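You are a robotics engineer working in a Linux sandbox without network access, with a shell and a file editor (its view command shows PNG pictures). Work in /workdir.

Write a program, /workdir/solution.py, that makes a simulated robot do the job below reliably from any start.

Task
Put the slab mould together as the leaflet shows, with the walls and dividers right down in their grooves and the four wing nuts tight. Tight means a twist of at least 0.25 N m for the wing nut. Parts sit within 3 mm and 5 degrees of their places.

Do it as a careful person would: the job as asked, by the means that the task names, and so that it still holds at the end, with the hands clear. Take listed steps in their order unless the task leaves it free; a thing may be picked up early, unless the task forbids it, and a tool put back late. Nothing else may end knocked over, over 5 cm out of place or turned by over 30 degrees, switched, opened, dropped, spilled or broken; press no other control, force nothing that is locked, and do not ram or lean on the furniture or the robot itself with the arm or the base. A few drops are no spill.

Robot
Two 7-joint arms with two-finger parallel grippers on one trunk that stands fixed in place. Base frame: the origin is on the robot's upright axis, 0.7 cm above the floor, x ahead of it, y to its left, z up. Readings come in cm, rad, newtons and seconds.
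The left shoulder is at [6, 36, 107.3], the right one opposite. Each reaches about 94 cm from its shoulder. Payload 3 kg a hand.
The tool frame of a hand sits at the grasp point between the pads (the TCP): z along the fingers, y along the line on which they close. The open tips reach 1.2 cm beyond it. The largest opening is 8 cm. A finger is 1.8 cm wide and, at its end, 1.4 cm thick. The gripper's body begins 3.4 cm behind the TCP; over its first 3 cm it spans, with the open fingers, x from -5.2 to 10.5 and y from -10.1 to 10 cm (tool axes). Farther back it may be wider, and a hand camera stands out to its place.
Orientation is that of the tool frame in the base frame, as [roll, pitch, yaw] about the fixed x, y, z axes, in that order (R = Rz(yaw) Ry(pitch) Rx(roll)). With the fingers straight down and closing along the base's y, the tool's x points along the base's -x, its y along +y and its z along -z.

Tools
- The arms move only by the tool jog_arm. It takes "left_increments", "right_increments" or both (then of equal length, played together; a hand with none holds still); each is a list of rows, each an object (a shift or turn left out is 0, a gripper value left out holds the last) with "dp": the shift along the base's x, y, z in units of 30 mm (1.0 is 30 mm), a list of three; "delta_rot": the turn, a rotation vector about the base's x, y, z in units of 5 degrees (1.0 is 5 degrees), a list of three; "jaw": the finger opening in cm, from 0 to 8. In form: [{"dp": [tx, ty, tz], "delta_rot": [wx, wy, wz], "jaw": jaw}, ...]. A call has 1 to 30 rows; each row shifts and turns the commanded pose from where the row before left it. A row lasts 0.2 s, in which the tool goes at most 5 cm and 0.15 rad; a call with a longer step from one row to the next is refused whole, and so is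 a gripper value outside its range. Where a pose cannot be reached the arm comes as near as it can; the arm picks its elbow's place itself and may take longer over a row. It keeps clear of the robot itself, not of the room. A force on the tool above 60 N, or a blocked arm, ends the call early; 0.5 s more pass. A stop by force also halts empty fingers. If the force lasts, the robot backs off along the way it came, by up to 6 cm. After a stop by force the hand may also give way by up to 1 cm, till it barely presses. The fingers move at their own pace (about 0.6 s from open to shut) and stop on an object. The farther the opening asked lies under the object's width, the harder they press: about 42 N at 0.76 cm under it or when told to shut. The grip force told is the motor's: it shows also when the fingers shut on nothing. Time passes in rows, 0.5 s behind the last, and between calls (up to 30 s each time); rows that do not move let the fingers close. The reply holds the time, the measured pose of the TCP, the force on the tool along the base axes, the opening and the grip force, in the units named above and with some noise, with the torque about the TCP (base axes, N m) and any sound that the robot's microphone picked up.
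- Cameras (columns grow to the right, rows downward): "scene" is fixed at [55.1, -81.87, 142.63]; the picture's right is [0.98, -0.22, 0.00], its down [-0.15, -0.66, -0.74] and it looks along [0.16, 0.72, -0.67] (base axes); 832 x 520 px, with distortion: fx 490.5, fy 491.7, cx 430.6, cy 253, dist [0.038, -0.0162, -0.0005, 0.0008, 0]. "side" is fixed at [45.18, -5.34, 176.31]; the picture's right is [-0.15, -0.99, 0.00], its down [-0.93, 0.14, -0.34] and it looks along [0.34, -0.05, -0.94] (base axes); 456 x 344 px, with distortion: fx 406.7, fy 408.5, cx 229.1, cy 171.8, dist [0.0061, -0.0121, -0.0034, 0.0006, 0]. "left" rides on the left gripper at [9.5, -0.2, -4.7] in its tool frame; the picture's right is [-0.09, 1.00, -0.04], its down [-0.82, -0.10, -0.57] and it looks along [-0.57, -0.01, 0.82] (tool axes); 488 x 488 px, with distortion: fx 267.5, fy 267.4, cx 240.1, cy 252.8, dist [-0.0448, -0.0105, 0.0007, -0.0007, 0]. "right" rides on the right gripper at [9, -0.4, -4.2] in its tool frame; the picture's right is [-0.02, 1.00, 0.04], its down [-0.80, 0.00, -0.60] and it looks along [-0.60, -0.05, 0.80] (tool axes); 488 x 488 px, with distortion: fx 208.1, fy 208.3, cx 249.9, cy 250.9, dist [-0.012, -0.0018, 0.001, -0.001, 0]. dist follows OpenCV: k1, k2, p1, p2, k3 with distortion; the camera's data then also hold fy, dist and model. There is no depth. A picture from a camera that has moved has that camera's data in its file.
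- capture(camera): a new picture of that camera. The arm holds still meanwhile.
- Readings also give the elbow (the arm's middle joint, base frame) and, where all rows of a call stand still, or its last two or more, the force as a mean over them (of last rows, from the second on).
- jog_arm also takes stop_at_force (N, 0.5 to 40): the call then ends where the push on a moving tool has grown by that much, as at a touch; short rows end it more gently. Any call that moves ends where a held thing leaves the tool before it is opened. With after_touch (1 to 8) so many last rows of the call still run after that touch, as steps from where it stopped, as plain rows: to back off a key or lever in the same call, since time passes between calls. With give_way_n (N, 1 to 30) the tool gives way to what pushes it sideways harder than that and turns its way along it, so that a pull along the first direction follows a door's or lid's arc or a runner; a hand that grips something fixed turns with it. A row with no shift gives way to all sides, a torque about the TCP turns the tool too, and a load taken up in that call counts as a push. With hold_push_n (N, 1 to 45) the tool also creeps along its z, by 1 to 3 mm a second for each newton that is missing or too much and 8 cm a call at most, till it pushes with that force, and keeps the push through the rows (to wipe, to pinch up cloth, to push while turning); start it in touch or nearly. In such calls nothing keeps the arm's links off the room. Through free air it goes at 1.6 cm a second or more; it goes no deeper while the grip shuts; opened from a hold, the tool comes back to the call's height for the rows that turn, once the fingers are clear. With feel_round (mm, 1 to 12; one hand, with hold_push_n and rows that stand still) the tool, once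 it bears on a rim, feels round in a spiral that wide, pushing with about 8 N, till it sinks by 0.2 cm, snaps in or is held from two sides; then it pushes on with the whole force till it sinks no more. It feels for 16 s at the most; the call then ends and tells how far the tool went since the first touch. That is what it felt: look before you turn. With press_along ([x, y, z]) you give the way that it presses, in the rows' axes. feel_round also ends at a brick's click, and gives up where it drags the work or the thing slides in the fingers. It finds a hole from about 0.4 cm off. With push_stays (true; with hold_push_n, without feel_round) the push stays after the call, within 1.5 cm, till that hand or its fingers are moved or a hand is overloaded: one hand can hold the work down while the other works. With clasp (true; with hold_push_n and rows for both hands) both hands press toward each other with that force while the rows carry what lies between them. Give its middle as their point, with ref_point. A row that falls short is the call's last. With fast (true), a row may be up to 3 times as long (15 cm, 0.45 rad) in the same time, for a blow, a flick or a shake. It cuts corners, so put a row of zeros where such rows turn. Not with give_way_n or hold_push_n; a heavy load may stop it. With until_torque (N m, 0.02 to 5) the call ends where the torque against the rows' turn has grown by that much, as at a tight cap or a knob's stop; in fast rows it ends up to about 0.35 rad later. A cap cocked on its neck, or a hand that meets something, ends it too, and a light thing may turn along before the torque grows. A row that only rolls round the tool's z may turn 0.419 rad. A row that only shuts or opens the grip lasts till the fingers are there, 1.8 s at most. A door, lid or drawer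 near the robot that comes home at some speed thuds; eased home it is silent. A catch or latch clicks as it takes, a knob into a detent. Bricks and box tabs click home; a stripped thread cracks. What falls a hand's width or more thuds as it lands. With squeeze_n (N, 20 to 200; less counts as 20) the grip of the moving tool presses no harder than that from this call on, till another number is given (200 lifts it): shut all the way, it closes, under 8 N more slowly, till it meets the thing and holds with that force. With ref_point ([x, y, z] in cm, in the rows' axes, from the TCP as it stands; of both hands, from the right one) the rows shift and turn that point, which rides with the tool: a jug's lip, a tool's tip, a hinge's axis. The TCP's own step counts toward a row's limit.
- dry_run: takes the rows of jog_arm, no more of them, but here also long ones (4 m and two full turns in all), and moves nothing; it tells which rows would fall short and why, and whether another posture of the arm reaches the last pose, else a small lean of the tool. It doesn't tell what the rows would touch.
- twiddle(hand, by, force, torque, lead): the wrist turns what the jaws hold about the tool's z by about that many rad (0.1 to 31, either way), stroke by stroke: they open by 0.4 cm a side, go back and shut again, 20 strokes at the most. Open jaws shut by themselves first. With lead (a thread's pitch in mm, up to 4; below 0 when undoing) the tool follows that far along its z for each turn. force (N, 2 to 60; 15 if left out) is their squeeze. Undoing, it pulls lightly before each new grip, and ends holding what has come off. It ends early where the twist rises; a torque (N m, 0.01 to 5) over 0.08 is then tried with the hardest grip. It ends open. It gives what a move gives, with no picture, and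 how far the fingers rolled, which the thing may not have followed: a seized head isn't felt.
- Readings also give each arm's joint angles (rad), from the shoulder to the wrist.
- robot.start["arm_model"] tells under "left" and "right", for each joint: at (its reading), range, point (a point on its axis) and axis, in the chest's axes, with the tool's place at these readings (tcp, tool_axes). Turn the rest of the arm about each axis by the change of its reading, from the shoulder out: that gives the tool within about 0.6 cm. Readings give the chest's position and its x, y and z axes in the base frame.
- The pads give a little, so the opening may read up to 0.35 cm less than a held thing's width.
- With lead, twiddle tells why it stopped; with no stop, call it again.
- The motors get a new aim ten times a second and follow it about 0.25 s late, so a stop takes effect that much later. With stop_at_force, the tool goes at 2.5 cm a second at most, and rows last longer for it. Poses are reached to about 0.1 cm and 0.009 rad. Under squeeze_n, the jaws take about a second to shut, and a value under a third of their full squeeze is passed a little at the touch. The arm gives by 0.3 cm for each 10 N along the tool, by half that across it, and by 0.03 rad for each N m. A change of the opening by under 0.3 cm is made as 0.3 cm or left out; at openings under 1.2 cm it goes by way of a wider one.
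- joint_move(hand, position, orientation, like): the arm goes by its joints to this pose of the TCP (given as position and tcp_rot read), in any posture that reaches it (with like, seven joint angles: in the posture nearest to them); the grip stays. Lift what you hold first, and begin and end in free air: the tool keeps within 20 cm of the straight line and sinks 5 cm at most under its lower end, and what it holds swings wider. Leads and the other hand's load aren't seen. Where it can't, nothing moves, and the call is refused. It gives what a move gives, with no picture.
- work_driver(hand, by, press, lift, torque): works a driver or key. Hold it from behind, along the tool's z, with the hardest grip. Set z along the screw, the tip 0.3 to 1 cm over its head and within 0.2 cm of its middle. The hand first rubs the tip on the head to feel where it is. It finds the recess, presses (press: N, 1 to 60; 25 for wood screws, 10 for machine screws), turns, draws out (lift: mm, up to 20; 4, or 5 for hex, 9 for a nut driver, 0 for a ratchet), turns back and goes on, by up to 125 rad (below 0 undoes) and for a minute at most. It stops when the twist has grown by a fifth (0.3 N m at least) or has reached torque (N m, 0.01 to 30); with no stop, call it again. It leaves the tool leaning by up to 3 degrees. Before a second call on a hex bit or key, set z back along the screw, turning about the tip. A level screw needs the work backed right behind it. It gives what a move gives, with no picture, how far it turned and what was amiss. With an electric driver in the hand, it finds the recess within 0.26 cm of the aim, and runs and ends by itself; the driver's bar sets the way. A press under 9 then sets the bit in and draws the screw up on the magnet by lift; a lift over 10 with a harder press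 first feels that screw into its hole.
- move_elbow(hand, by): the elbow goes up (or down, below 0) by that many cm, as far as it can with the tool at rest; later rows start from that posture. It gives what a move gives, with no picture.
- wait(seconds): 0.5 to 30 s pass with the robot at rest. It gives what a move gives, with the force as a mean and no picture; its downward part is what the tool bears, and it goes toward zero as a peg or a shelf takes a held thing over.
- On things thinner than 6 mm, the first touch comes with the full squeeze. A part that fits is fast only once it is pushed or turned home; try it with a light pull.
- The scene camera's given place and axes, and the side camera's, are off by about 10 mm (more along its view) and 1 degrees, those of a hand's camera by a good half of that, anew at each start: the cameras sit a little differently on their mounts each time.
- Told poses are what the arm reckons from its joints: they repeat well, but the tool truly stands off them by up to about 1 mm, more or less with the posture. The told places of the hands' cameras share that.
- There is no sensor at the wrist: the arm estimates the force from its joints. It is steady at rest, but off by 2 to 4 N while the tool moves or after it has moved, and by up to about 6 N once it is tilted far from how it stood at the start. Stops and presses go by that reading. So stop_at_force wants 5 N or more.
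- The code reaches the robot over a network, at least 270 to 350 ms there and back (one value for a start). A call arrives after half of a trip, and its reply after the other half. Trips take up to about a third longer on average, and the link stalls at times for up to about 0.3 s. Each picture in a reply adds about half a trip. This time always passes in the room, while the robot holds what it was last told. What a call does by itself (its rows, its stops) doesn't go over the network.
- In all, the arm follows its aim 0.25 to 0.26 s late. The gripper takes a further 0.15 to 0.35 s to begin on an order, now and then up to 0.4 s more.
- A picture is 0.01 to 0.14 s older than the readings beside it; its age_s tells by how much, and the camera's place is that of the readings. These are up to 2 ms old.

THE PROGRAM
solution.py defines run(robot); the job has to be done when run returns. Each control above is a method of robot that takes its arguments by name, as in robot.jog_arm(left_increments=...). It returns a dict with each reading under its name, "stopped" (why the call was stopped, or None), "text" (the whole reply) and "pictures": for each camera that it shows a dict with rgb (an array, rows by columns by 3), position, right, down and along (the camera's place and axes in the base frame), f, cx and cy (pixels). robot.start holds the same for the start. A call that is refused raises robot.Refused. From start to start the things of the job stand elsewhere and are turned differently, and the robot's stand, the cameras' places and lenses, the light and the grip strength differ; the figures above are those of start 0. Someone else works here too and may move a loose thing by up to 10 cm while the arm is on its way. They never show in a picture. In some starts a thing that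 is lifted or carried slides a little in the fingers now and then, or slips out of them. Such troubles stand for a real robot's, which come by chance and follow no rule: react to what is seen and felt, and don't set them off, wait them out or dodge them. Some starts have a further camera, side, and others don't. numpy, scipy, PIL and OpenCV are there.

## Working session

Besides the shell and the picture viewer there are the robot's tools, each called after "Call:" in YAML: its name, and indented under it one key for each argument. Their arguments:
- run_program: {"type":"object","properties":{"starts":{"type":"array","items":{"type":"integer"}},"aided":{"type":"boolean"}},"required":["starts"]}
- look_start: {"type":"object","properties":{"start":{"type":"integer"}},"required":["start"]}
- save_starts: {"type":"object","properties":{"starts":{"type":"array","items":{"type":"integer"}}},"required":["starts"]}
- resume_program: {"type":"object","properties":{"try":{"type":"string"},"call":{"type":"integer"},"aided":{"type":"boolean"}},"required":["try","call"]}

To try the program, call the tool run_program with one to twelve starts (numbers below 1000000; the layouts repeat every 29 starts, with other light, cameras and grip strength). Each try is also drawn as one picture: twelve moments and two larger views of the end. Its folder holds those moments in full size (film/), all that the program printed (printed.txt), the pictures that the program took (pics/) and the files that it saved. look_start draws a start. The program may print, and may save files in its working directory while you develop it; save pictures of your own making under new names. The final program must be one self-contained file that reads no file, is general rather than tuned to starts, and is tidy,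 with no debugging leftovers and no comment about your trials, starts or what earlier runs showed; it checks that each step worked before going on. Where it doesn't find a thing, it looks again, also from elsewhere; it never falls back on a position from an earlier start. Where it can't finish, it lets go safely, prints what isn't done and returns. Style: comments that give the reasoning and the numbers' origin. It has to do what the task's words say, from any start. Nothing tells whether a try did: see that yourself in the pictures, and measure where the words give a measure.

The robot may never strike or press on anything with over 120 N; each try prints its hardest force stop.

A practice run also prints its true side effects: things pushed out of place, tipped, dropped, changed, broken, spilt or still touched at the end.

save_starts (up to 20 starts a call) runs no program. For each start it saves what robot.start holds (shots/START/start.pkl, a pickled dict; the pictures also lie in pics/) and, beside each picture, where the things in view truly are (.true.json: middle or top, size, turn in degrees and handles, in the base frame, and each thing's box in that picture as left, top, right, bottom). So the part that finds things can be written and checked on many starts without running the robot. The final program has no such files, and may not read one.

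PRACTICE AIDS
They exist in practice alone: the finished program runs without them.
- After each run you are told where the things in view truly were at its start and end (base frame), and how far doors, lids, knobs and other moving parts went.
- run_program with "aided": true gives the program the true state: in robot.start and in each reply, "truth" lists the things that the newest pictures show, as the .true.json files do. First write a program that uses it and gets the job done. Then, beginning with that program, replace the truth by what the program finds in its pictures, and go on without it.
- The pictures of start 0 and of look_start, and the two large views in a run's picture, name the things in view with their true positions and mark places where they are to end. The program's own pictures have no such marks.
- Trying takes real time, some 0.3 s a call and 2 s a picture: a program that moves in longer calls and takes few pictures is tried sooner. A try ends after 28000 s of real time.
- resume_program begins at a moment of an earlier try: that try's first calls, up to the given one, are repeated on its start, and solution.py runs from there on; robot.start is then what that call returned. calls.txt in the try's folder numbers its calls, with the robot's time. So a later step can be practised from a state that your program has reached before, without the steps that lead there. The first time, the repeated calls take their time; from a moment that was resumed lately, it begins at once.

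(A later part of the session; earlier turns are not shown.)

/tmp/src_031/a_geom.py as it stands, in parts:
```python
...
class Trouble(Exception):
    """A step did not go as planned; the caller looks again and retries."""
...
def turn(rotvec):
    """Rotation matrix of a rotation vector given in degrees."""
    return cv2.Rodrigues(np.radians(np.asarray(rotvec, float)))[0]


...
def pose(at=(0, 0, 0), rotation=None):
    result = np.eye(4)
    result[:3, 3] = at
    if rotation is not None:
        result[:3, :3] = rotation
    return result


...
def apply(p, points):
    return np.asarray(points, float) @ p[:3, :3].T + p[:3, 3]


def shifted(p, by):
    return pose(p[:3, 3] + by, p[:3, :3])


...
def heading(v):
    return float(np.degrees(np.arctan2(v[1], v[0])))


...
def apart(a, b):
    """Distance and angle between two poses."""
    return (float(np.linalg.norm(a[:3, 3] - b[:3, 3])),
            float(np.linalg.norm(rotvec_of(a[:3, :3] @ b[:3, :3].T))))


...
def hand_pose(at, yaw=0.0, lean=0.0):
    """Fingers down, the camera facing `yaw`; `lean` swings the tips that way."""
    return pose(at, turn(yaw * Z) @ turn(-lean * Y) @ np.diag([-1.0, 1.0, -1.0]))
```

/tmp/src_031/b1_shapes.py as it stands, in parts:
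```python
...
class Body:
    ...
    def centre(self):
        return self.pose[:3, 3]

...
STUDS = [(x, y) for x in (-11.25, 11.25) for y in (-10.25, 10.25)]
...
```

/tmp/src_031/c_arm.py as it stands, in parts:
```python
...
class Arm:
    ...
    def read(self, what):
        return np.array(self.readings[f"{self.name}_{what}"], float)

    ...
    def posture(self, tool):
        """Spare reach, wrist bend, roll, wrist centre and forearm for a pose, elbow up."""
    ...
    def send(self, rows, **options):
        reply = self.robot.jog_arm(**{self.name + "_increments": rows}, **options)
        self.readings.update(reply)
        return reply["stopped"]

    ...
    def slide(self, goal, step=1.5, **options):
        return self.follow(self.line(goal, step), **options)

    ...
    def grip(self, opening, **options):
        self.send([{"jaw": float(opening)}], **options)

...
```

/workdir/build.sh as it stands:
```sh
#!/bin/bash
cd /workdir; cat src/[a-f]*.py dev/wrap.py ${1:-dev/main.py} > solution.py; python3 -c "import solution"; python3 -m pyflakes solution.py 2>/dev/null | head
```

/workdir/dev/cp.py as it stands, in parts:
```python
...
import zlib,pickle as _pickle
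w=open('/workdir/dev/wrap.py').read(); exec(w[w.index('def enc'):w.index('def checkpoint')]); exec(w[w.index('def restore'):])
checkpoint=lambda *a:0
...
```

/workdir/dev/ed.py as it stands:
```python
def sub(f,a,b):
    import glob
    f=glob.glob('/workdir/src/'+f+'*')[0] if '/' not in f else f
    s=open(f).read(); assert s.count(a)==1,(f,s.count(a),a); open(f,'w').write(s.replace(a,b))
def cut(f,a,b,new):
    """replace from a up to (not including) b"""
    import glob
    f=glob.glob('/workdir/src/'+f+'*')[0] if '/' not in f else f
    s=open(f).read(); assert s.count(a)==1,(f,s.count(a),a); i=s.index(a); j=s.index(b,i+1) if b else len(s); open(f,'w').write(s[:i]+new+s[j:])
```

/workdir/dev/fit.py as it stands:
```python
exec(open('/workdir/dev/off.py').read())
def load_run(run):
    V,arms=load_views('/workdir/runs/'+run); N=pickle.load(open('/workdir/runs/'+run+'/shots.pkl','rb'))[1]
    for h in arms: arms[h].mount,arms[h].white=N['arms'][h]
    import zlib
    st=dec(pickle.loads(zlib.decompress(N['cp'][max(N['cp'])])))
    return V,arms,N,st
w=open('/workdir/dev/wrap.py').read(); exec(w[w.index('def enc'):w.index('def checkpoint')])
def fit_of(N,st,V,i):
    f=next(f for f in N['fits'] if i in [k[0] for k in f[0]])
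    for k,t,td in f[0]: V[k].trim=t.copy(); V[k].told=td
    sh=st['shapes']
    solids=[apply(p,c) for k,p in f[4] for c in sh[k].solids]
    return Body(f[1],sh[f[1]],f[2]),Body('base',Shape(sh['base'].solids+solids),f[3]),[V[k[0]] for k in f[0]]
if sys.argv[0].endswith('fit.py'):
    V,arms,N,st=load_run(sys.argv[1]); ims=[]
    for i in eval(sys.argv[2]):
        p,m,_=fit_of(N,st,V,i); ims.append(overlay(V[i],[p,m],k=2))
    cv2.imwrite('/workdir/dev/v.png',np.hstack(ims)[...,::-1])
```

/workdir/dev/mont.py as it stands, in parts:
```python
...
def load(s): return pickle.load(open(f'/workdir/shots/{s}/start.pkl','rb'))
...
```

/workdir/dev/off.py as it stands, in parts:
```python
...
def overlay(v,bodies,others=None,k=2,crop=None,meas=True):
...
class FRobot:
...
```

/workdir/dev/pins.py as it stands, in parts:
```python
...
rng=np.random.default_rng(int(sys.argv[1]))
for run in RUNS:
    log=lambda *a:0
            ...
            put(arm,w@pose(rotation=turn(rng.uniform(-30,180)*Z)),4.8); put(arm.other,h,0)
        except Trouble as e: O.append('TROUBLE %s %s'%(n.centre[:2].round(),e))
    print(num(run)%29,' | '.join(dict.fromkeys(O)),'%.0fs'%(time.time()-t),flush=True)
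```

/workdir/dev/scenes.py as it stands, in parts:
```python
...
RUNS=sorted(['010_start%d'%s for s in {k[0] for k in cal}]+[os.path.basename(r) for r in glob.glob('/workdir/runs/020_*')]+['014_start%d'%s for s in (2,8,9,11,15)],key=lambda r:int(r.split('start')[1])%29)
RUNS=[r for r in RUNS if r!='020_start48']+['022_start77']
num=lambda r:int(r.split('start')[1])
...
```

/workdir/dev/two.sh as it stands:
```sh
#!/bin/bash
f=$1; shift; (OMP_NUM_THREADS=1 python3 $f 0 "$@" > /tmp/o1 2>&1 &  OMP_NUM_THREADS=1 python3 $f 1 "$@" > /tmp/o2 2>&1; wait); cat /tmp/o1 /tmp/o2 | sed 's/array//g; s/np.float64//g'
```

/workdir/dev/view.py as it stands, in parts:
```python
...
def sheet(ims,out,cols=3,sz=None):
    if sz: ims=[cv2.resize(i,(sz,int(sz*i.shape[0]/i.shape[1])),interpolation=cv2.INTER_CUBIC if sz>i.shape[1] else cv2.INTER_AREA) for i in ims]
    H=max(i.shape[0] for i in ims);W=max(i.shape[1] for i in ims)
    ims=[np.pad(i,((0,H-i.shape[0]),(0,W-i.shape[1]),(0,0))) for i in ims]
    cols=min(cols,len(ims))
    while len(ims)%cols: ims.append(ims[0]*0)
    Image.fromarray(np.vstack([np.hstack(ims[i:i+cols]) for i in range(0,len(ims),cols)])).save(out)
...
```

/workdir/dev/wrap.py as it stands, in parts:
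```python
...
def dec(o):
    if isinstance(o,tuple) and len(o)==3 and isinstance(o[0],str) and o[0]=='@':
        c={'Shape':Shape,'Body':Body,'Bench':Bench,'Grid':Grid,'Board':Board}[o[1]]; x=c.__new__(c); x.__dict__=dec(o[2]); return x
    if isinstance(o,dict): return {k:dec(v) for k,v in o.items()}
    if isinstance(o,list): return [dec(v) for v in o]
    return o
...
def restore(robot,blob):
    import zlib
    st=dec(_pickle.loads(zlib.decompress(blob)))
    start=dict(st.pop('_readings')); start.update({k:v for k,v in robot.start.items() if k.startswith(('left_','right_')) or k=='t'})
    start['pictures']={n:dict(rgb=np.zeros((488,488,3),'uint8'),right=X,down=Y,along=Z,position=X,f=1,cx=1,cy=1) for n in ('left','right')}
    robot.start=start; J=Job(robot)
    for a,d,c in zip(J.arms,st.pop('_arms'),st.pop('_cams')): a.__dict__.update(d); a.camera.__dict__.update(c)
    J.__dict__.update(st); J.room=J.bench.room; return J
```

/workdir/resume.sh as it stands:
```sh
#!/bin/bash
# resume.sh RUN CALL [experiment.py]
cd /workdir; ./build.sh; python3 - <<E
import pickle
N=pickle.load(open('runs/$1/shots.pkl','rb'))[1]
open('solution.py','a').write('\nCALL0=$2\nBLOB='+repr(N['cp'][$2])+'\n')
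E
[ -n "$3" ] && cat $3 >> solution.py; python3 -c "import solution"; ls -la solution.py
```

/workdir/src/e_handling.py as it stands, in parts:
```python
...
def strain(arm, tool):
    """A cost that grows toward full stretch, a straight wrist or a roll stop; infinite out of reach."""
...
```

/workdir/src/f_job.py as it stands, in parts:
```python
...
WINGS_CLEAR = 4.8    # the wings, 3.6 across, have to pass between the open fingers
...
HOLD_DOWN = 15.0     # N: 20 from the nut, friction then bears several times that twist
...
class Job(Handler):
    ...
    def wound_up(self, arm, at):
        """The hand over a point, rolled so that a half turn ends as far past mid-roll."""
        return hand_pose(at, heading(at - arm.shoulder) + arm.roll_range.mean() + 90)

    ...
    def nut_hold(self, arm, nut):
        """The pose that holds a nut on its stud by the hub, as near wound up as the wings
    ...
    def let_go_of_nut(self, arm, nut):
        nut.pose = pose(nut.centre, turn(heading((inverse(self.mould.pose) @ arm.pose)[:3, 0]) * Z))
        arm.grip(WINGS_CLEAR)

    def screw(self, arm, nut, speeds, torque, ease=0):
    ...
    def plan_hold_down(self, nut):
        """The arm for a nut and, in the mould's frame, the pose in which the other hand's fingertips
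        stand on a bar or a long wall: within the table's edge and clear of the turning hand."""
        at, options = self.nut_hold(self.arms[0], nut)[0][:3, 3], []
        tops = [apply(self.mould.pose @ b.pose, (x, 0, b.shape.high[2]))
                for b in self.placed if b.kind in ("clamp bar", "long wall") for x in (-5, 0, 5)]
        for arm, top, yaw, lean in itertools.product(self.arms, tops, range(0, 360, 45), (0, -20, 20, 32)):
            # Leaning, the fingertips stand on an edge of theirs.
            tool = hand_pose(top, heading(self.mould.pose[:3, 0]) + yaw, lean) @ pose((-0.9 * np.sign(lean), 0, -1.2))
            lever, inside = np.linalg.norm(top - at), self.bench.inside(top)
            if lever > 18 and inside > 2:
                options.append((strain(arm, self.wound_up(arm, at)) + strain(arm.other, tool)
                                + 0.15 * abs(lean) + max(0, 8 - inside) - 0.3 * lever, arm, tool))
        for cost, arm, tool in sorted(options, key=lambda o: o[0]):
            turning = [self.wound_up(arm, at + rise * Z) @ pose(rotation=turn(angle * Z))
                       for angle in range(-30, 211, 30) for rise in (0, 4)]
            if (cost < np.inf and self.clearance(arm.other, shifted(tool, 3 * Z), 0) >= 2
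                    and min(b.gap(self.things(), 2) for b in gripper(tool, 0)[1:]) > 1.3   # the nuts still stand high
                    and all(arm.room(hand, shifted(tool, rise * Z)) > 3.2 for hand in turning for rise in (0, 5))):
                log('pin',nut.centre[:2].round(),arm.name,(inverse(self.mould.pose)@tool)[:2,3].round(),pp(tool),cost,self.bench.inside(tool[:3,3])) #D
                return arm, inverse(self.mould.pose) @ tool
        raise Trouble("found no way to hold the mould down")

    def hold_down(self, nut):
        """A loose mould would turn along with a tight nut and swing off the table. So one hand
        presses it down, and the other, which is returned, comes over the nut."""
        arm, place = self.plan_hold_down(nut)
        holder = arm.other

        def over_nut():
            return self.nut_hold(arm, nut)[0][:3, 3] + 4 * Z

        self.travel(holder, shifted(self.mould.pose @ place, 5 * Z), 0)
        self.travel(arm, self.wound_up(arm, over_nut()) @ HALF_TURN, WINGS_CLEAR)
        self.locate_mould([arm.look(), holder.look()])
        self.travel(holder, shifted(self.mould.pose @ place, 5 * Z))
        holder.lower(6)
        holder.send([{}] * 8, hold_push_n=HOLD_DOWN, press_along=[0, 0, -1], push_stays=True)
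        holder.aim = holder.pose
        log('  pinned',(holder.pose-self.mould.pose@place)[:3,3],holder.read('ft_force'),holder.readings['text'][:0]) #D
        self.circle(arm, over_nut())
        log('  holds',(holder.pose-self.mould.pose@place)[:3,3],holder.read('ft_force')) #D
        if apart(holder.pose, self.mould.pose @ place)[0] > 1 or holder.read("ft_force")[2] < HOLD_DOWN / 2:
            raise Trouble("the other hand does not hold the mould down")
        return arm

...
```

```bash
cd /workdir; cat runs/033_start214/log.txt | grep -v "STOP.*grew\|CHECK\|as was asked" | sed 's/np.float64//g; s/  */ /g; s/\[ /[/g' | cut -c1-130 | head -90; python3 - <<'EOF'
import pickle
N=pickle.load(open('/workdir/runs/033_start214/shots.pkl','rb'))[1]
c=[c for c in N['calls'] if 'push_stays' in c[4]][0]; print(c[-1][:200], '...', c[-1][-500:])
EOF
```

```text
 0.0 pin [-11. 10.] right [11. -5.] [73.1 10.5 84.1] y3 tilt0 -7.75 18.35
2076.7 mould [-0.09 0.01 0.12] [0.61, 0.57] 0.67
2084.9 pinned [0.14 -0.03 0.1 ] [-5.4 3.1 15.3] 
2089.4 mould [0.01 -0.02 -0.07] [0.65, 0.6] 0.68
2089.4 holds [0.06 -0.01 0.16] [-5.5 3.2 16. ]
2112.9 stroke 202 of 202 [-0.17 0.05 0.07] 1.22 1.22 [-5.6 1.4 2.6] [-0.26 -0.12 -0.07]
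2128.2 stroke 382 of 180 [-0.09 -0.01 0. ] 1.22 1.22 [-3.2 -0.5 -0.5] [-0.12 -0.05 0.21]
2140.0 stroke 562 of 180 [-0.06 -0.03 -0.01] 1.23 1.23 [-4.4 0.9 -1.1] [-0.31 -0.18 0.11]
2153.1 stroke 699 of 180 [-0.08 -0.05 -0.02] 1.23 1.26 [-2.3 2. -1.3] [-0.5 -0.25 0.1 ]
2160.6 NUT [-11. 10.] right 699 True [-1.6 2. 13.6] [0.08 -0.02 -0.01]
2162.7 pin [11. -10.] left [-11. 5.] [64.2 -11.2 84.1] y3 tilt0 -7.75 8.63
2162.7 elbow right 1.02 0.52 2
2181.1 mould [-0. -0.06 0.08] [0.67, 0.62] 0.72
2189.5 pinned [-0.05 0.08 0.08] [-5.4 -0.2 14.4] 
2194.0 mould [-0.05 0.04 -0. ] [0.68, 0.63] 0.71
2194.0 holds [-0.03 0.15 0.09] [-5.4 0. 15.8]
2215.9 stroke 179 of 180 [0.03 0.04 -0.01] 1.27 1.27 [-0.4 4.6 0.5] [-0.16 0.14 0.19]
2228.3 stroke 360 of 180 [0.06 0.02 -0.17] 1.30 1.30 [1.8 2.7 0.2] [0.09 -0.26 0.18]
2239.7 stroke 539 of 179 [0.08 0.02 -0.1 ] 1.27 1.27 [1.8 2. 1.5] [-0.09 0.06 0.17]
2251.2 stroke 676 of 180 [0.03 -0.03 -0.07] 1.27 1.24 [-0.6 2.9 0.9] [-0.3 0.1 -0.03]
2259.1 NUT [11. -10.] left 676 True [-1.2 0.9 14.8] [0.08 0.03 -0.01]
2261.1 pin [11. 10.] left [-11. -5.] [74.4 -10.7 84.2] y94 tilt0 -7.75 18.75
2277.3 mould [0.13 0. -0.13] [0.65, 0.6] 0.68
2285.6 pinned [0.21 -0.02 0.23] [-4.2 -1.2 13.3] 
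2292.1 mould [-0.08 -0.05 0.26] [0.67, 0.62] 0.67
2292.1 holds [0.11 0.03 -0.04] [-5.2 -1.2 15.4]
2306.6 stroke 20 of 64 [-0.05 0.01 0.04] 1.26 1.22 [0.6 -0.5 0.2] [-0.03 -0.2 0.09]
2309.9 NUT [11. 10.] left 20 True [-3.3 -1.1 14.1] [0.04 0.02 0. ]
2312.0 pin [-11. -10.] right [11. 5.] [63.1 9.9 84.4] y-132 tilt0 -7.75 8.34
2320.6 mould [0.03 -0.04 -0.09] [0.63, 0.58] 0.65
2329.0 pinned [0.06 -0.05 0.03] [-1.3 2.8 14.7] 
2333.6 mould [0.12 -0.04 -0.18] [0.64, 0.59] 0.69
2333.6 holds [-0.08 -0.25 0.21] [-1.9 2.9 15.4]
2351.7 stroke 54 of 64 [0.01 -0.05 -0. ] 1.27 1.27 [0.5 0.2 -0.4] [-0.26 -0.15 0.02]
2355.1 NUT [-11. -10.] right 54 True [-1. 2.5 14.8] [0. -0.02 0. ]
2357.2 pin [-11. 10.] right [11. -5.] [73.3 10.6 84.1] y3 tilt0 -7.75 18.51
2374.6 mould [-0.18 0.02 0.1 ] [0.62, 0.58] 0.66
2382.9 pinned [0.24 0.14 0.13] [-4.5 1.6 14.4] 
2387.4 mould [0.02 -0.02 -0.06] [0.66, 0.61] 0.69
2387.4 holds [0.13 0.16 0.19] [-4. 2. 14.1]
2415.0 stroke 171 of 202 [-0.06 0. -0.03] 1.26 1.27 [-0.8 1.1 -0.5] [-0.13 -0.26 0.22]
2418.4 NUT [-11. 10.] right 171 True [-4.3 1.7 15.8] [0.07 -0.05 0. ]
2420.4 pin [11. -10.] left [-11. 5.] [64.4 -11.2 84.1] y3 tilt0 -7.75 8.75
2432.7 mould [-0.05 -0.04 0.07] [0.65, 0.6] 0.69
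2441.1 pinned [-0.03 0.14 0.07] [-3.5 -0.2 14.9] 
2445.7 mould [0.03 0.04 0.05] [0.69, 0.64] 0.74
2445.7 holds [0.02 0.12 0.02] [-2.8 0. 14.5]
2467.7 stroke 150 of 179 [0.01 -0.01 0.01] 1.27 1.27 [1.1 0.1 1. ] [-0.2 0.15 0.16]
2471.1 NUT [11. -10.] left 150 True [-2. 0.2 14.2] [0.04 0.01 0.02]
2473.2 pin [11. 10.] left [-11. -5.] [74.4 -10.7 84.3] y93 tilt0 -7.75 18.81
2481.9 mould [0.08 0.02 -0.13] [0.64, 0.59] 0.68
2490.2 pinned [0.18 -0.04 0.16] [-5. -0.8 15.5] 
2494.7 mould [-0.03 -0.04 0.19] [0.66, 0.61] 0.67
2494.7 holds [0.09 -0.03 -0.03] [-4.6 -0.5 15.7]
2513.2 stroke 57 of 64 [0.06 0.09 0.08] 1.24 1.24 [1.2 0. 1.8] [0.14 0.26 0.16]
2516.5 NUT [11. 10.] left 57 True [-3.7 -0.3 15.6] [0.04 0.01 0. ]
2518.6 pin [-11. -10.] right [11. 5.] [63.3 9.9 84.3] y-132 tilt0 -7.75 8.48
2527.4 mould [0. -0.12 -0.01] [0.63, 0.57] 0.63
2535.7 pinned [-0.01 -0.05 -0.01] [-1.1 1. 14.9] 
2540.2 mould [0.14 0. -0.21] [0.65, 0.6] 0.68
2540.2 holds [-0.12 -0.26 0.2 ] [-0.9 0.8 14.8]
2559.0 stroke 54 of 64 [-0.01 -0.08 0.01] 1.27 1.27 [1.5 0.1 -1.2] [-0.2 0.16 0.22]
2562.3 NUT [-11. -10.] right 54 True [-0.5 0.7 14.5] [0.02 0. 0. ]
2564.4 pin [-11. 10.] right [11. -5.] [73.5 10.6 84.1] y2 tilt0 -7.75 18.71
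2581.7 mould [-0.17 -0.05 0.1 ] [0.64, 0.59] 0.66
2590.0 pinned [0.18 0.07 0.12] [-3.6 1.6 14.8] 
2596.3 mould [0.01 0.06 -0.06] [0.65, 0.6] 0.67
2596.3 holds [0.15 0.11 0.19] [-3.9 1.9 14.9]
2609.8 stroke 4 of 210 [0.05 -0.01 -0.02] 1.27 1.27 [-0.1 2.9 -1. ] [-0.21 -0.18 0. ]
2614.5 NUT [-11. 10.] right 4 True [-2.3 0.6 14.1] [0.02 -0.02 0. ]
2616.6 pin [11. -10.] left [-11. 5.] [64.4 -11.2 84.1] y3 tilt0 -7.75 8.81
2633.1 mould [-0.01 -0.05 0.09] [0.67, 0.62] 0.71
2641.3 pinned [-0.04 0.02 0.07] [-2.7 -2. 15.4] 
2646.0 mould [0.02 0.04 0.05] [0.67, 0.62] 0.74
2646.0 holds [-0.02 0.01 0.02] [-2.5 -1.9 15.2]
2657.7 stroke 2 of 209 [-0.08 -0.01 0.08] 1.26 1.24 [-1. 0. 3.1] [-0.05 -0.02 0.12]
2661.3 NUT [11. -10.] left 2 True [-2.4 -1.5 15.4] [0.01 0.02 0. ]
2663.4 pin [11. 10.] left [-11. -5.] [74.5 -10.7 84.3] y93 tilt0 -7.75 18.90
2663.4 elbow left 2.00 0.27 2
2682.8 mould [0.09 0.06 -0.16] [0.66, 0.6] 0.67
2691.2 pinned [0.14 -0.12 0.2 ] [-3.7 -0.5 13.1] 
2695.6 mould [-0.01 -0.05 0.19] [0.65, 0.6] 0.66
2695.6 holds [0.03 -0.14 0. ] [-3.9 -0.8 14.5]
2711.3 stroke 27 of 187 [0.04 0.03 -0.01] 1.27 1.27 [0.4 1.3 1.7] [-0.34 -0.01 0.59]
2714.7 NUT [11. 10.] left 27 True [-4.4 -0.7 15. ] [0.04 0.04 0. ]
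2716.7 pin [-11. -10.] right [11. 5.] [63.4 10. 84.3] y-132 tilt0 -7.75 8.56
2728.0 mould [-0.08 -0.05 -0.04] [0.61, 0.56] 0.62
2736.3 pinned [-0.01 0.11 0.06] [-3.8 3.4 15. ] 
2740.8 mould [0.15 -0.02 -0.17] [0.67, 0.62] 0.69
2740.8 holds [-0.13 -0.12 0.23] [-2.9 2.8 14.1]
t: 2084.9
left_position: [73.19, 10.45, 84.32]
left_tcp_rot: [3.141, 0.002, -3.089]
left_ft_force: [-5.4, 3.1, 15.3]
left_mean force: [-4.69, 2.95, 13.3]
left_still pressing with: 15
left_wrist_torque ... cp_rot: [3.14, 0.0, 2.794]
right_ft_force: [1.5, 0.9, -0.7]
right_mean force: [1.46, 1.09, -0.64]
right_wrist_torque: [-0.27, -0.07, 0.1]
right_gripper_width: 4.77
right_grip_force: 0.0
right_joint angles: [-0.093, 0.442, 0.536, 2.063, -0.333, 0.721, 1.002]
right_elbow: [26.21, -33.6, 132.8]
left joints allow a turn about the tool's z of: [4.538, -1.92]
chest position: [-0.06, 0.0, 107.32]
chest axes: [[1.0, 0.0, 0.0005], [0.0, 1.0, 0.0], [-0.0005, 0.0, 1.0]]
stops so far: 1, the hardest at 60 N
```

```bash
cd /workdir; python3 - <<'EOF'
import pickle,re,glob,numpy as np
np.set_printoptions(precision=2,suppress=True)
for r in sorted(glob.glob('/workdir/runs/032_*')):
    N=pickle.load(open(r+'/shots.pkl','rb'))[1]; last=None
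    for i,c in enumerate(N['calls']):
        m=re.search('stops so far.*',c[-1]); m=m and m[0]
        if m!=last:
            print(r[-12:],m)
            for c in N['calls'][i-2:i+2]: print('   ',c[:6],c[6][:3,3],c[9],c[10])
        last=m
EOF
./resume.sh 032_start228 734
```

```text
032_start214 stops so far: 1, the hardest at 60 N
    (686, 1676.4, 'left', 18, {}, None) [61.99 21.87 78.92] 4.24 [-1.4  1.3  2.5]
    (688, 1678.9, 'left', 5, {'stop_at_force': 6.0}, None) [62.02 21.9  77.23] 4.24 [-1.1  0.4  4. ]
    (689, 1680.4, 'left', 1, {}, 'stopped in row 1 (left hand): the force on the tool passed its limit at 60 N (the readings are from after the stop); the commanded pose is now the measured one') [62.19 21.89 77.75] 0.0 [0.5 2.2 1.6]
    (690, 1682.1, 'left', 1, {}, None) [62.22 21.89 77.86] 4.29 [0.3 2.  1.9]
-rw-r--r-- 1 agent agent 403173 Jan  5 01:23 solution.py
```

Call:
resume_program:
  try: "032_start228"
  call: 734
  aided: true

```text
start 228: the program ran to its end; ended at 2557 s after 357 calls; force stops 0; side effects: none; picture: runs/034_start228/film.png
truly, at the start (base frame, cm): slab mould base middle [81.5, 0.1, 78.0], turned 169.0 degrees; long mould wall middle [76.8, 34.7, 76.9], turned -172.0 degrees; short mould wall middle [82.3, 26.8, 76.9], turned 7.0 degrees; long white divider middle [79.3, -24.6, 76.5], turned -7.0 degrees; short blue divider middle [78.7, -31.3, 76.5], turned 176.0 degrees; clamp bar middle [75.5, -38.5, 74.7], turned 174.0 degrees; long mould wall middle [75.6, 31.6, 76.9], turned -173.0 degrees; short mould wall middle [82.9, 21.8, 76.9], turned 7.0 degrees; long white divider middle [78.1, -28.5, 76.5], turned 173.0 degrees; short blue divider middle [77.5, -33.7, 76.5], turned 180.0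 degrees; clamp bar middle [77.8, -44.0, 74.7], turned 176.0 degrees; wing nut middle [68.1, 24.9, 75.1], turned -20.0 degrees; wing nut middle [70.3, 18.6, 75.1], turned 94.0 degrees; wing nut middle [62.9, 24.3, 74.8], turned -141.0 degrees; wing nut middle [65.0, 21.4, 74.8], turned 32.0 degrees; wall board middle [76.0, 28.6, 74.4], turned -83.0 degrees
truly, at the end (base frame, cm): slab mould base middle [66.4, -3.7, 77.9], turned -176.0 degrees; long mould wall middle [65.7, 4.6, 77.6], turned -176.0 degrees; short mould wall middle [77.7, -2.9, 77.8], turned 94.0 degrees; long white divider middle [66.1, -1.1, 77.9], turned 4.0 degrees; short blue divider middle [69.9, -3.4, 77.9], turned -86.0 degrees; clamp bar middle [55.0, -4.5, 81.0], turned -86.0 degrees; long mould wall middle [66.9, -12.0, 77.6], turned 4.0 degrees; short mould wall middle [55.0, -4.5, 77.5], turned -86.0 degrees; long white divider middle [66.5, -6.3, 77.9], turned -176.0 degrees; short blue divider middle [62.6, -4.0, 77.8], turned -86.0 degrees; clamp bar middle [77.6, -2.8, 81.3], turned -86.0 degrees; wing nut middle [54.2, 5.9, 82.7], turned -161.0 degrees; wing nut middle [76.9, 7.5, 83.0], turned 32.0 degrees; wing nut middle [55.7, -14.9, 82.7], turned 173.0 degrees; wing nut middle [78.4, -13.3, 83.0], turned -163.0 degrees; wall board middle [75.8, 28.6, 74.4], turned -83.0 degrees
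Trying again: the fingers missed the nut's hub
Trying again: the fingers missed the nut's hub
Trying again: the fingers missed the nut's hub
Trying again: the fingers missed the nut's hub
Trying again: the fingers missed the nut's hub
Trying again: the fingers missed the nut's hub
Trying again: the fingers missed the nut's hub
Trying again: the fingers missed the nut's hub
Trying again: the fingers missed the nut's hub
Not done: wing nut, 3 not known to be tight
```

```bash
cd /workdir; ls runs | tail -3; cat runs/034_start228/log.txt | grep -v "STOP.*grew\|CHECK\|as was asked" | sed 's/np.float64//g; s/  */ /g; s/\[ /[/g' | cut -c1-130 | head -64
```

```text
032_start230
033_start214
034_start228
 0.0 pin [-11. -10.] left [-0. 8.] [66.8 -11.9 81.6] y53 tilt0 -6.63 10.77
1792.1 mould [-0.01 0.16 0.02] [0.71, 0.66] 0.74 tilt [-0.83 -0.06] -0.18
1800.9 pinned [0.07 0.16 0.05] [-4. -3. 15.2] 
1805.6 mould [0.02 -0.01 0.06] [0.71, 0.66] 0.74 tilt [-0.65 -0.07] -0.12
1805.6 holds [0.06 0.15 -0.01] [-3.7 -2.1 15. ]
1828.7 stroke 178 of 179 [0.01 0.05 -0.03] 1.35 1.41 [-0.1 -2.9 -0.7] [0.48 -0.44 0.32]
1835.9 stroke 179 of 181 [-0.01 0.02 0.04] 1.41 1.38 [-1.6 -0.1 -1.1] [0.34 -0.31 -0.23]
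1841.7 NUT [-11. -10.] left 179 True [-3.7 -2.3 13.9] [0.04 0.05 0.01]
1843.8 pin [11. -10.] left [-11. 5.] [77.5 -6.6 83.4] y99 tilt20 -5.25 21.34
1843.8 elbow left 3.09 0.28 2
1863.0 mould [0.01 -0.03 -0.04] [0.68, 0.63] 0.69 tilt [-0.99 0.11] -0.15
1871.3 pinned [0.09 -0. -0.02] [-8.4 -1.8 15.4] 
1875.8 mould [-0.02 -0. -0. ] [0.72, 0.67] 0.73 tilt [-0.9 0.01] -0.15
1875.8 holds [0.07 -0.06 -0. ] [-7.6 -1.3 14.6]
1896.4 stroke 138 of 180 [0.06 0.02 -0.04] 1.35 1.35 [0.2 -0.7 1.1] [-0.02 -0.39 -0.14]
1904.1 NUT [11. -10.] left 138 True [-3.6 -0.7 13.8] [0.09 0.03 0. ]
1906.2 pin [11. 10.] right [-11. -5.] [76. 2.9 83.2] y-126 tilt0 -8.25 19.58
1925.1 mould [-0.14 0.02 -0.04] [0.69, 0.64] 0.77 tilt [-0.95 -0.23] -0.19
1933.7 pinned [-0. -0.03 0.02] [-5.7 0.9 15.9] 
1938.3 mould [0.01 0.07 -0.01] [0.68, 0.63] 0.72 tilt [-0.84 -0.1 ] -0.20
1938.3 holds [-0.04 0.07 0.07] [-4.9 0.6 14.2]
1962.6 stroke 158 of 173 [0.02 0.02 0.05] 1.38 1.41 [2.2 2.1 -0.5] [0.09 -0.07 -0.28]
1966.0 NUT [11. 10.] right 158 True [-5.4 0.8 15.7] [0.03 -0.03 0. ]
1968.0 pin [-11. 10.] right [5. -8.] [59.5 3.6 81.5] y-36 tilt0 -2.58 3.07
1983.9 mould [0.08 -0.06 0.03] [0.7, 0.66] 0.71 tilt [-1. 0.09] -0.18
1992.3 pinned [0.09 -0.08 0.09] [-8.6 2.8 15.5] 
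1997.0 mould [-0.09 -0.05 0.01] [0.6, 0.55] 0.62 tilt [-0.85 0. ] -0.17
1997.0 holds [-0.02 -0.17 0.05] [-8.1 2.9 15.3]
2020.2 stroke 139 of 158 [0.04 -0.19 -0.02] 1.38 1.41 [1.3 1.1 -1.6] [-0.17 -0.19 -0.14]
2023.5 NUT [-11. 10.] right 139 True [-5.6 1.2 14. ] [0.11 -0.08 -0.01]
2025.6 pin [-11. -10.] left [-0. 8.] [67. -12. 81.7] y54 tilt0 -6.63 10.93
2041.6 mould [-0.01 0.13 -0.01] [0.73, 0.68] 0.76 tilt [-0.75 0.03] -0.17
2050.2 pinned [0.1 0.17 0.05] [-3.8 -2.9 15.4] 
2054.8 mould [0.01 0. 0.03] [0.71, 0.66] 0.72 tilt [-0.62 -0.01] -0.14
2054.8 holds [0.09 0.18 0.03] [-4.5 -2.8 16.1]
2069.2 stroke 17 of 179 [0.03 0.03 0.07] 1.47 1.41 [1.4 -0.6 -0.9] [0.43 -0.21 0.17]
2072.7 NUT [-11. -10.] left 17 True [-5.2 -1.9 15.4] [0.04 0.06 0. ]
2074.9 pin [11. -10.] left [-11. 5.] [77.7 -6.7 83.4] y98 tilt20 -5.25 21.49
2074.9 elbow left 2.49 0.22 2
2094.4 mould [-0.06 -0. 0. ] [0.69, 0.65] 0.69 tilt [-1.01 0.08] -0.14
2102.8 pinned [0.09 0. -0.07] [-7.1 -2.9 15.5] 
2107.2 mould [0. -0.02 -0.03] [0.72, 0.67] 0.73 tilt [-0.89 0. ] -0.17
2107.2 holds [0.07 -0.06 -0.01] [-7. -2.9 15.6]
2130.6 stroke 179 of 179 [0.02 -0.04 0.03] 1.35 1.38 [0.2 -1.3 -0.9] [0.08 -0.06 0.3 ]
2138.9 stroke 196 of 181 [0.04 0.02 0.07] 1.41 1.38 [1.4 -0.9 -0.8] [0.31 0.07 -0.18]
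2142.3 NUT [11. -10.] left 196 True [-3.1 -1.1 13.8] [0.09 0.02 0.02]
2144.4 pin [11. 10.] right [-11. -5.] [76.3 2.8 83.1] y-127 tilt0 -8.15 19.87
2157.3 elbow right 0.97 0.39 2
2165.5 mould [-0.14 -0.02 -0.02] [0.75, 0.69] 0.77 tilt [-0.95 -0.2 ] -0.19
2174.1 pinned [-0.05 -0. 0.02] [-7.7 1.9 15.8] 
2178.5 mould [-0. 0.08 -0. ] [0.69, 0.64] 0.68 tilt [-0.78 -0.17] -0.19
2178.5 holds [-0.11 0.11 0.06] [-6.6 1.6 14. ]
2190.2 TROUBLE the fingers missed the nut's hub
2190.2 pin [11. 10.] right [-11. -5.] [76.5 2.7 83.1] y-127 tilt0 -7.94 20.06
2201.3 mould [-0.02 -0.14 0. ] [0.74, 0.69] 0.77 tilt [-0.96 -0.09] -0.19
2211.6 pinned [0.03 -0.02 0.03] [-7.4 1.9 14.6] 
2216.3 mould [0.02 0.06 -0. ] [0.69, 0.64] 0.69 tilt [-0.83 -0.12] -0.20
2216.3 holds [0.02 0.07 0.06] [-7.3 1.5 14.6]
2228.8 TROUBLE the fingers missed the nut's hub
2228.8 pin [11. 10.] right [-11. -5.] [76.5 2.6 83.1] y-128 tilt0 -7.87 20.12
2239.6 mould [-0.07 -0.14 0.01] [0.72, 0.66] 0.76 tilt [-0.94 -0.13] -0.18
2250.0 pinned [0.04 -0.08 0.03] [-6.4 0.8 14.3] 
2254.6 mould [-0.01 0.08 -0.02] [0.7, 0.65] 0.70 tilt [-0.81 -0.15] -0.21
2254.6 holds [-0.02 0.05 0.07] [-6.5 0.5 15.3]
```

```bash
cd /workdir; python3 - <<'EOF'
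import pickle,re,glob,numpy as np
np.set_printoptions(precision=2,suppress=True)
N=pickle.load(open('/workdir/runs/034_start228/shots.pkl','rb'))[1]
for c in N['calls']:
    if 1938<c[1]<1967 or 2178<c[1]<2191 or 2220<c[1]<2229: print(c[:5],str(c[5])[:20],c[6][:3,3],round(np.degrees(np.arctan2(c[6][1,0],c[6][0,0]))),c[9],c[10],c[11],re.search(c[2]+'_grip_force.*',c[-1])[0][-5:])
EOF
cat > /tmp/t4.py <<'EOF'
import sys; sys.argv=['x']
exec(open('/workdir/dev/fit.py').read())
V,arms,N,st=load_run('034_start228'); m=st['mould']; n=[b for b in st['placed'] if b.kind=='wing nut' and b.centre[0]>0 and b.centre[1]>0][0]
ims=[overlay(v,[m],k=4,crop=(apply(m.pose,n.centre),55)) for v in V if v and v.arm.name=='right' and (1930<v.pic['t']<1940 or 2170<v.pic['t']<2180)]
sheet(ims,'/workdir/dev/v.png',3)
EOF
OMP_NUM_THREADS=1 python3 /tmp/t4.py
```

```text
(797, 1938.3, 'right', 4, {}) None [ 55.86 -15.81  87.3 ] -23 4.77 [-1.1  0.8 -0.7] [-0.01 -0.17 -0.09] : 0.1
(799, 1941.2, 'right', 1, {}) None [ 55.89 -15.79  87.28] -30 4.77 [-1.5  0.4  0.3] [-0.04 -0.19 -0.15] : 0.1
(800, 1942.4, 'right', 1, {}) None [ 56.06 -15.92  87.21] -31 4.77 [-0.5  1.4 -0.3] [-0.19 -0.09 -0.13] : 0.1
(801, 1943.5, 'right', 1, {}) None [ 56.05 -15.78  87.26] -31 4.77 [-0.7  0.9  0. ] [-0.04 -0.18 -0.15] : 0.1
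(802, 1946.6, 'right', 11, {'stop_at_force': 6.0}) None [ 56.04 -15.74  83.22] -31 4.77 [-1.8  1.2 -0.4] [-0.04 -0.26  0.07] : 0.1
(803, 1947.6, 'right', 1, {}) None [ 56.02 -15.77  83.26] -30 4.77 [-1.7  1.  -0.4] [ 0.   -0.29  0.05] : 0.0
(804, 1949.6, 'right', 1, {}) None [ 56.04 -15.81  83.28] -30 1.38 [-0.2 -0.9  2.6] [-0.09 -0.25 -0.02]  44.6
(805, 1958.2, 'right', 30, {'until_torque': 0.45}) None [ 56.05 -15.74  83.27] -147 1.38 [ 0.7  1.7 -0.6] [-0.25 -0.26  0.09]  45.1
(806, 1962.6, 'right', 14, {'until_torque': 0.45}) stopped in row 12 (r [ 56.06 -15.82  83.27] 171 1.41 [ 2.2  2.1 -0.5] [ 0.09 -0.07 -0.28]  45.1
(807, 1964.1, 'right', 1, {}) None [ 56.01 -15.81  83.29] 172 4.8 [-0.7  0.5 -0.6] [ 0.04 -0.13 -0.13] : 0.1
(808, 1966.0, 'right', 5, {}) None [ 55.89 -15.77  87.29] 172 4.8 [-1.   1.9 -1. ] [-0.1  -0.23 -0.14] : 0.1
(895, 2178.5, 'right', 4, {}) None [ 55.95 -15.71  87.24] -22 4.77 [-0.7  0.6 -1.3] [-0.03 -0.05 -0.01] : 0.0
(897, 2181.4, 'right', 1, {}) None [ 55.94 -15.77  87.28] -31 4.77 [-0.9  0.5 -0.5] [-0.04 -0.09 -0.02] : 0.0
(898, 2182.5, 'right', 1, {}) None [ 56.12 -15.72  87.2 ] -31 4.77 [-0.7  1.2  0.3] [-0.15 -0.16  0.05] : 0.1
(899, 2185.6, 'right', 11, {'stop_at_force': 6.0}) None [ 56.16 -15.73  83.16] -31 4.77 [-1.4  0.6 -0.4] [-0.17 -0.17  0.03] : 0.1
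(900, 2186.8, 'right', 1, {}) None [ 56.13 -15.72  83.2 ] -31 4.77 [-1.8  0.5 -0.7] [-0.13 -0.21 -0.02] : 0.1
(901, 2188.8, 'right', 1, {}) None [ 56.13 -15.58  83.22] -29 2.13 [ 0.7  2.2 -0.4] [ 0.11 -0.03  0.98]  44.8
(902, 2190.2, 'right', 1, {}) None [ 56.1  -15.73  83.26] -31 4.8 [-0.6  1.  -1. ] [-0.07 -0.04 -0.09] : 0.0
(918, 2220.1, 'right', 1, {}) None [ 55.87 -15.54  87.23] -32 4.8 [-0.1  1.1 -0.3] [ 0.05  0.   -0.01] : 0.1
(919, 2221.2, 'right', 1, {}) None [ 55.97 -15.51  87.26] -32 4.8 [-1.4  0.   0. ] [ 0.12 -0.11 -0.03] : 0.1
(920, 2224.3, 'right', 11, {'stop_at_force': 6.0}) None [ 55.96 -15.48  83.25] -32 4.8 [-1.2 -0.2 -0.2] [ 0.02 -0.14  0.1 ] : 0.1
(921, 2225.4, 'right', 1, {}) None [ 55.98 -15.52  83.19] -32 4.8 [-1.5  0.1 -0.5] [-0.01 -0.18  0.06] : 0.0
(922, 2227.3, 'right', 1, {}) None [ 55.96 -15.39  83.24] -30 2.04 [-0.9  4.4 -1.1] [-0.06 -0.35  1.09]  45.3
(923, 2228.8, 'right', 1, {}) None [ 55.96 -15.52  83.26] -32 4.83 [-1.4  0.5 -1.2] [ 0.   -0.16 -0.11] : 0.1
```

View /workdir/dev/v.png

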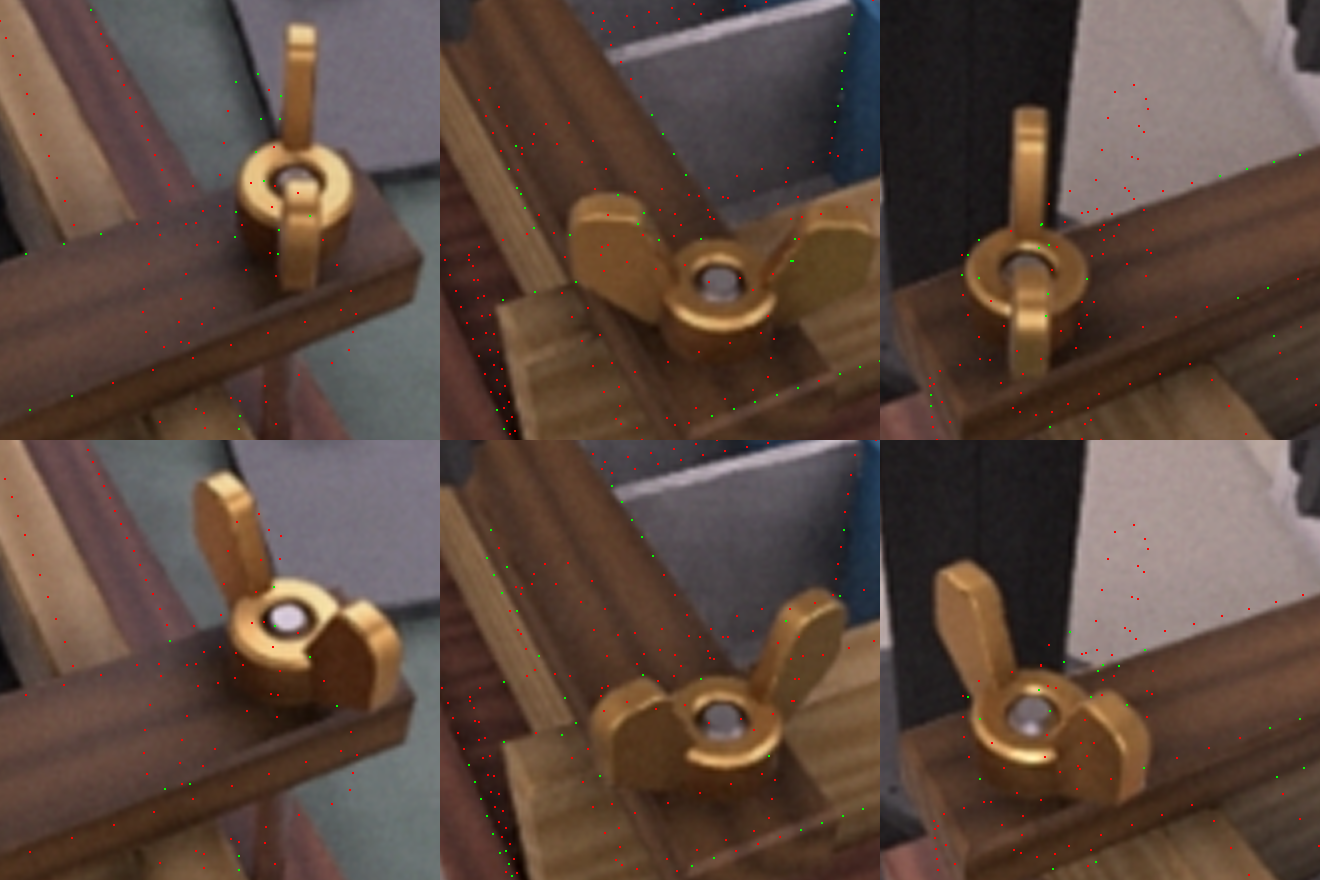

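```bash
cd /workdir; cat > /tmp/e.py <<'EOF'
exec(open('dev/ed.py').read())
sub('f_','''                arm.grip(WINGS_CLEAR)
                raise Trouble("the fingers missed the nut's hub")''','''                # Else the pads met the wings, which lag behind the hand once the nut is tight.
                nut.pose = nut.pose @ pose(rotation=turn(35 * Z))
                arm.grip(WINGS_CLEAR)
                raise Trouble("the fingers missed the nut's hub")''')
sub('f_','if lever > 18 and inside > 2:','if lever > 16 and inside > 1:')
sub('f_','for x in (-5, 0, 5)]','for x in (-5, -2.5, 0, 2.5, 5)]')
sub('dev/wrap.py',"J.room=J.bench.room; return J","""J.room=J.bench.room
    for k in ('unchecked','run_down'): setattr(J,k,[min(J.placed,key=lambda b:apart(b.pose,n.pose)[0]) for n in getattr(J,k)])
    return J""")
sub('dev/pins.py','for run in RUNS:','for run in [r for r in RUNS if num(r)%29 in eval(sys.argv[2])]*int(sys.argv[3]):')
sub('dev/pins.py',"%(n.centre[:2].round(),e))","%(n.centre[:2].round(),str(e)+str([round(float(strain(a,J.wound_up(a,J.nut_hold(a,n)[0][:3,3]))),1) for a in J.arms])))")
EOF
python3 /tmp/e.py; (OMP_NUM_THREADS=1 python3 dev/pins.py 2 '(27,13)' 8 | sed 's/  */ /g; s/\[ /[/g' >/tmp/a.txt &  OMP_NUM_THREADS=1 python3 dev/pins.py 3 '(25,10,3,4,1,17)' 3 | sed 's/  */ /g; s/\[ /[/g' > /tmp/b.txt; wait); cat /tmp/a.txt /tmp/b.txt | grep -E "TROUBLE|LOST"; cat /tmp/a.txt /tmp/b.txt | awk '{printf "%s:%s ",$1,$NF}'
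```

```text
27 [-11 -10]r[5 8] y8 tilt0 c-7 i14 | [-11 10]l[2 -8] y143 tilt20 c-4 i14 | ROOMr | [11 -10]r[-2 8] y-82 tilt0 c-4 i7 | TROUBLE [11. 10.] found no way to hold the mould down[inf, inf] | ROOMl 11s
27 [-11 -10]r[5 8] y21 tilt0 c-7 i12 | [-11 10]l[-3 -8] y156 tilt32 c-1 i10 | ROOMr | TROUBLE [11. -10.] found no way to hold the mould down[inf, inf] | [11 10]l[-5 -8] y21 tilt0 c-7 i8 | ROOMl 8s
13:9s 27:9s 13:11s 27:11s 13:10s 27:8s 13:10s 27:9s 13:14s 27:11s 13:11s 27:8s 13:10s 27:7s 13:11s 27:9s 1:9s 3:9s 4:9s 10:6s 17:9s 25:9s 1:12s 3:11s 4:9s 10:5s 17:14s 25:8s 1:8s 3:9s 4:9s 10:6s 17:15s 25:7s 
```

```bash
cd /workdir; cat > /tmp/e.py <<'EOF'
exec(open('dev/ed.py').read())
sub('f_','''        holder.send([{}] * 8, hold_push_n=HOLD_DOWN, press_along=[0, 0, -1], push_stays=True)
''','''        # The arm flexes outward as it presses; drawing back as much keeps the mould in reach.
        holder.slide(shifted(holder.aim, -0.06 * X), 0.008, hold_push_n=HOLD_DOWN, press_along=[0, 0, -1], push_stays=True)
''')
EOF
python3 /tmp/e.py; cat > /tmp/t5.py <<'EOF'
import sys,zlib; R=sys.argv[1:]; sys.argv=['x']
exec(open('/workdir/dev/fit.py').read())
for r in R:
    N=pickle.load(open(f'/workdir/runs/{r}/shots.pkl','rb'))[1]; J=Job(FRobot(int(r.split('start')[1]))); O=[]
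    for k in sorted(N['cp']):
        st=dec(pickle.loads(zlib.decompress(N['cp'][k]))); m=st['mould']
        if m: O.append('%.1f/%.0f/%.1f'%(m.centre[0],heading(m.pose[:3,0]),min(max(a.posture(hand_pose(apply(m.pose,np.array((x,y,8))*st['shapes']['base'].scale)+9*Z))[0] for a in J.arms) for x,y in STUDS)))
    print(r,' '.join(O))
EOF
python3 /tmp/t5.py 032_start230 032_start228 033_start214; ./resume.sh 032_start230 938
```

```text
032_start230 82.3/6/-12.5 68.3/16/1.7 68.3/16/1.9 68.4/16/1.7 68.4/16/1.6 68.3/16/1.8 68.3/16/1.8 68.2/16/1.8 68.3/16/1.7 68.3/16/1.7 68.4/15/1.7 68.6/16/1.3 68.6/16/1.3 68.6/16/1.3 68.6/16/1.3 68.6/16/1.3 68.6/16/1.3 68.6/16/1.4 68.6/16/1.4 68.6/16/1.3 68.6/16/1.3 68.6/16/1.3 68.6/16/1.3 68.6/16/1.3 68.6/16/1.3 68.6/16/1.3 68.6/16/1.3 68.7/16/1.3 68.7/16/1.3 68.8/15/1.3 68.8/15/1.3 68.7/15/1.4 68.7/15/1.4 68.9/15/1.3
032_start228 81.5/168/-12.5 65.4/-171/4.6 65.4/-171/4.6 65.6/-171/4.5 65.5/-172/4.6 65.6/-171/4.4 65.6/-172/4.5 65.5/-172/4.6 65.5/-172/4.5 65.6/-171/4.4 65.5/-172/4.6 65.7/-171/4.2 65.7/-171/4.2 65.6/-171/4.3 65.6/-171/4.3 65.6/-172/4.4 65.6/-172/4.4 65.6/-172/4.4 65.6/-172/4.4 65.6/-171/4.3 65.6/-171/4.4 65.6/-171/4.4 65.6/-172/4.5 65.4/-172/4.8 65.4/-172/4.8 63.0/174/3.6
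033_start214 68.7/93/3.2 68.7/93/3.2 68.7/94/3.0 68.8/93/3.0 68.8/93/3.0 68.8/93/3.1 68.8/93/3.0 68.9/93/2.9 69.0/92/3.0 69.0/93/3.0 69.0/93/2.9 69.0/93/2.8
-rw-r--r-- 1 agent agent 399732 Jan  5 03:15 solution.py
```

Call:
resume_program:
  try: "032_start230"
  call: 938
  aided: true

```text
start 230: the program ran to its end; ended at 2936 s after 263 calls; force stops 0; side effects: none; picture: runs/035_start230/film.png
truly, at the start (base frame, cm): slab mould base middle [82.3, -10.4, 78.8], turned 6.0 degrees; long mould wall middle [80.5, 28.6, 77.7], turned -169.0 degrees; short mould wall middle [88.0, 19.9, 77.7], turned -169.0 degrees; long white divider middle [82.6, -30.9, 77.4], turned -179.0 degrees; short blue divider middle [82.8, -38.9, 77.4], turned -179.0 degrees; clamp bar middle [82.9, -46.7, 75.7], turned -179.0 degrees; long mould wall middle [81.4, 23.9, 77.7], turned -169.0 degrees; short mould wall middle [89.0, 15.2, 77.7], turned 11.0 degrees; long white divider middle [83.5, -36.4, 77.4], turned -180.0 degrees; short blue divider middle [82.8, -42.9, 77.4], turned -179.0 degrees; clamp bar middle [83.0, -50.9, 75.7], turned -179.0 degrees; wing nut middle [77.1, 18.0, 75.8], turned 96.0 degrees; wing nut middle [78.4, 12.1, 75.8], turned -100.0 degrees; wing nut middle [69.7, 16.7, 76.1], turned -170.0 degrees; wing nut middle [69.4, 11.9, 75.8], turned 64.0 degrees; wall board middle [82.0, 21.1, 75.3], turned -79.0 degrees
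truly, at the end (base frame, cm): slab mould base middle [68.9, -6.3, 78.8], turned 16.0 degrees; long mould wall middle [71.1, -13.8, 78.6], turned 16.0 degrees; short mould wall middle [79.3, -3.3, 78.6], turned 106.0 degrees; long white divider middle [69.7, -8.7, 78.8], turned -164.0 degrees; short blue divider middle [72.3, -5.4, 78.8], turned -74.0 degrees; clamp bar middle [58.7, -9.3, 81.8], turned -74.0 degrees; long mould wall middle [66.8, 1.3, 78.6], turned -164.0 degrees; short mould wall middle [58.7, -9.3, 78.6], turned -74.0 degrees; long white divider middle [68.3, -3.9, 78.8], turned -164.0 degrees; short blue divider middle [65.7, -7.3, 78.8], turned -74.0 degrees; clamp bar middle [79.2, -3.3, 81.8], turned -74.0 degrees; wing nut middle [55.9, 0.2, 83.5], turned 105.0 degrees; wing nut middle [81.9, -12.8, 83.5], turned 49.0 degrees; wing nut middle [61.3, -18.7, 83.5], turned 73.0 degrees; wing nut middle [76.5, 6.1, 83.5], turned 119.0 degrees; wall board middle [82.0, 21.0, 75.3], turned -79.0 degrees
```

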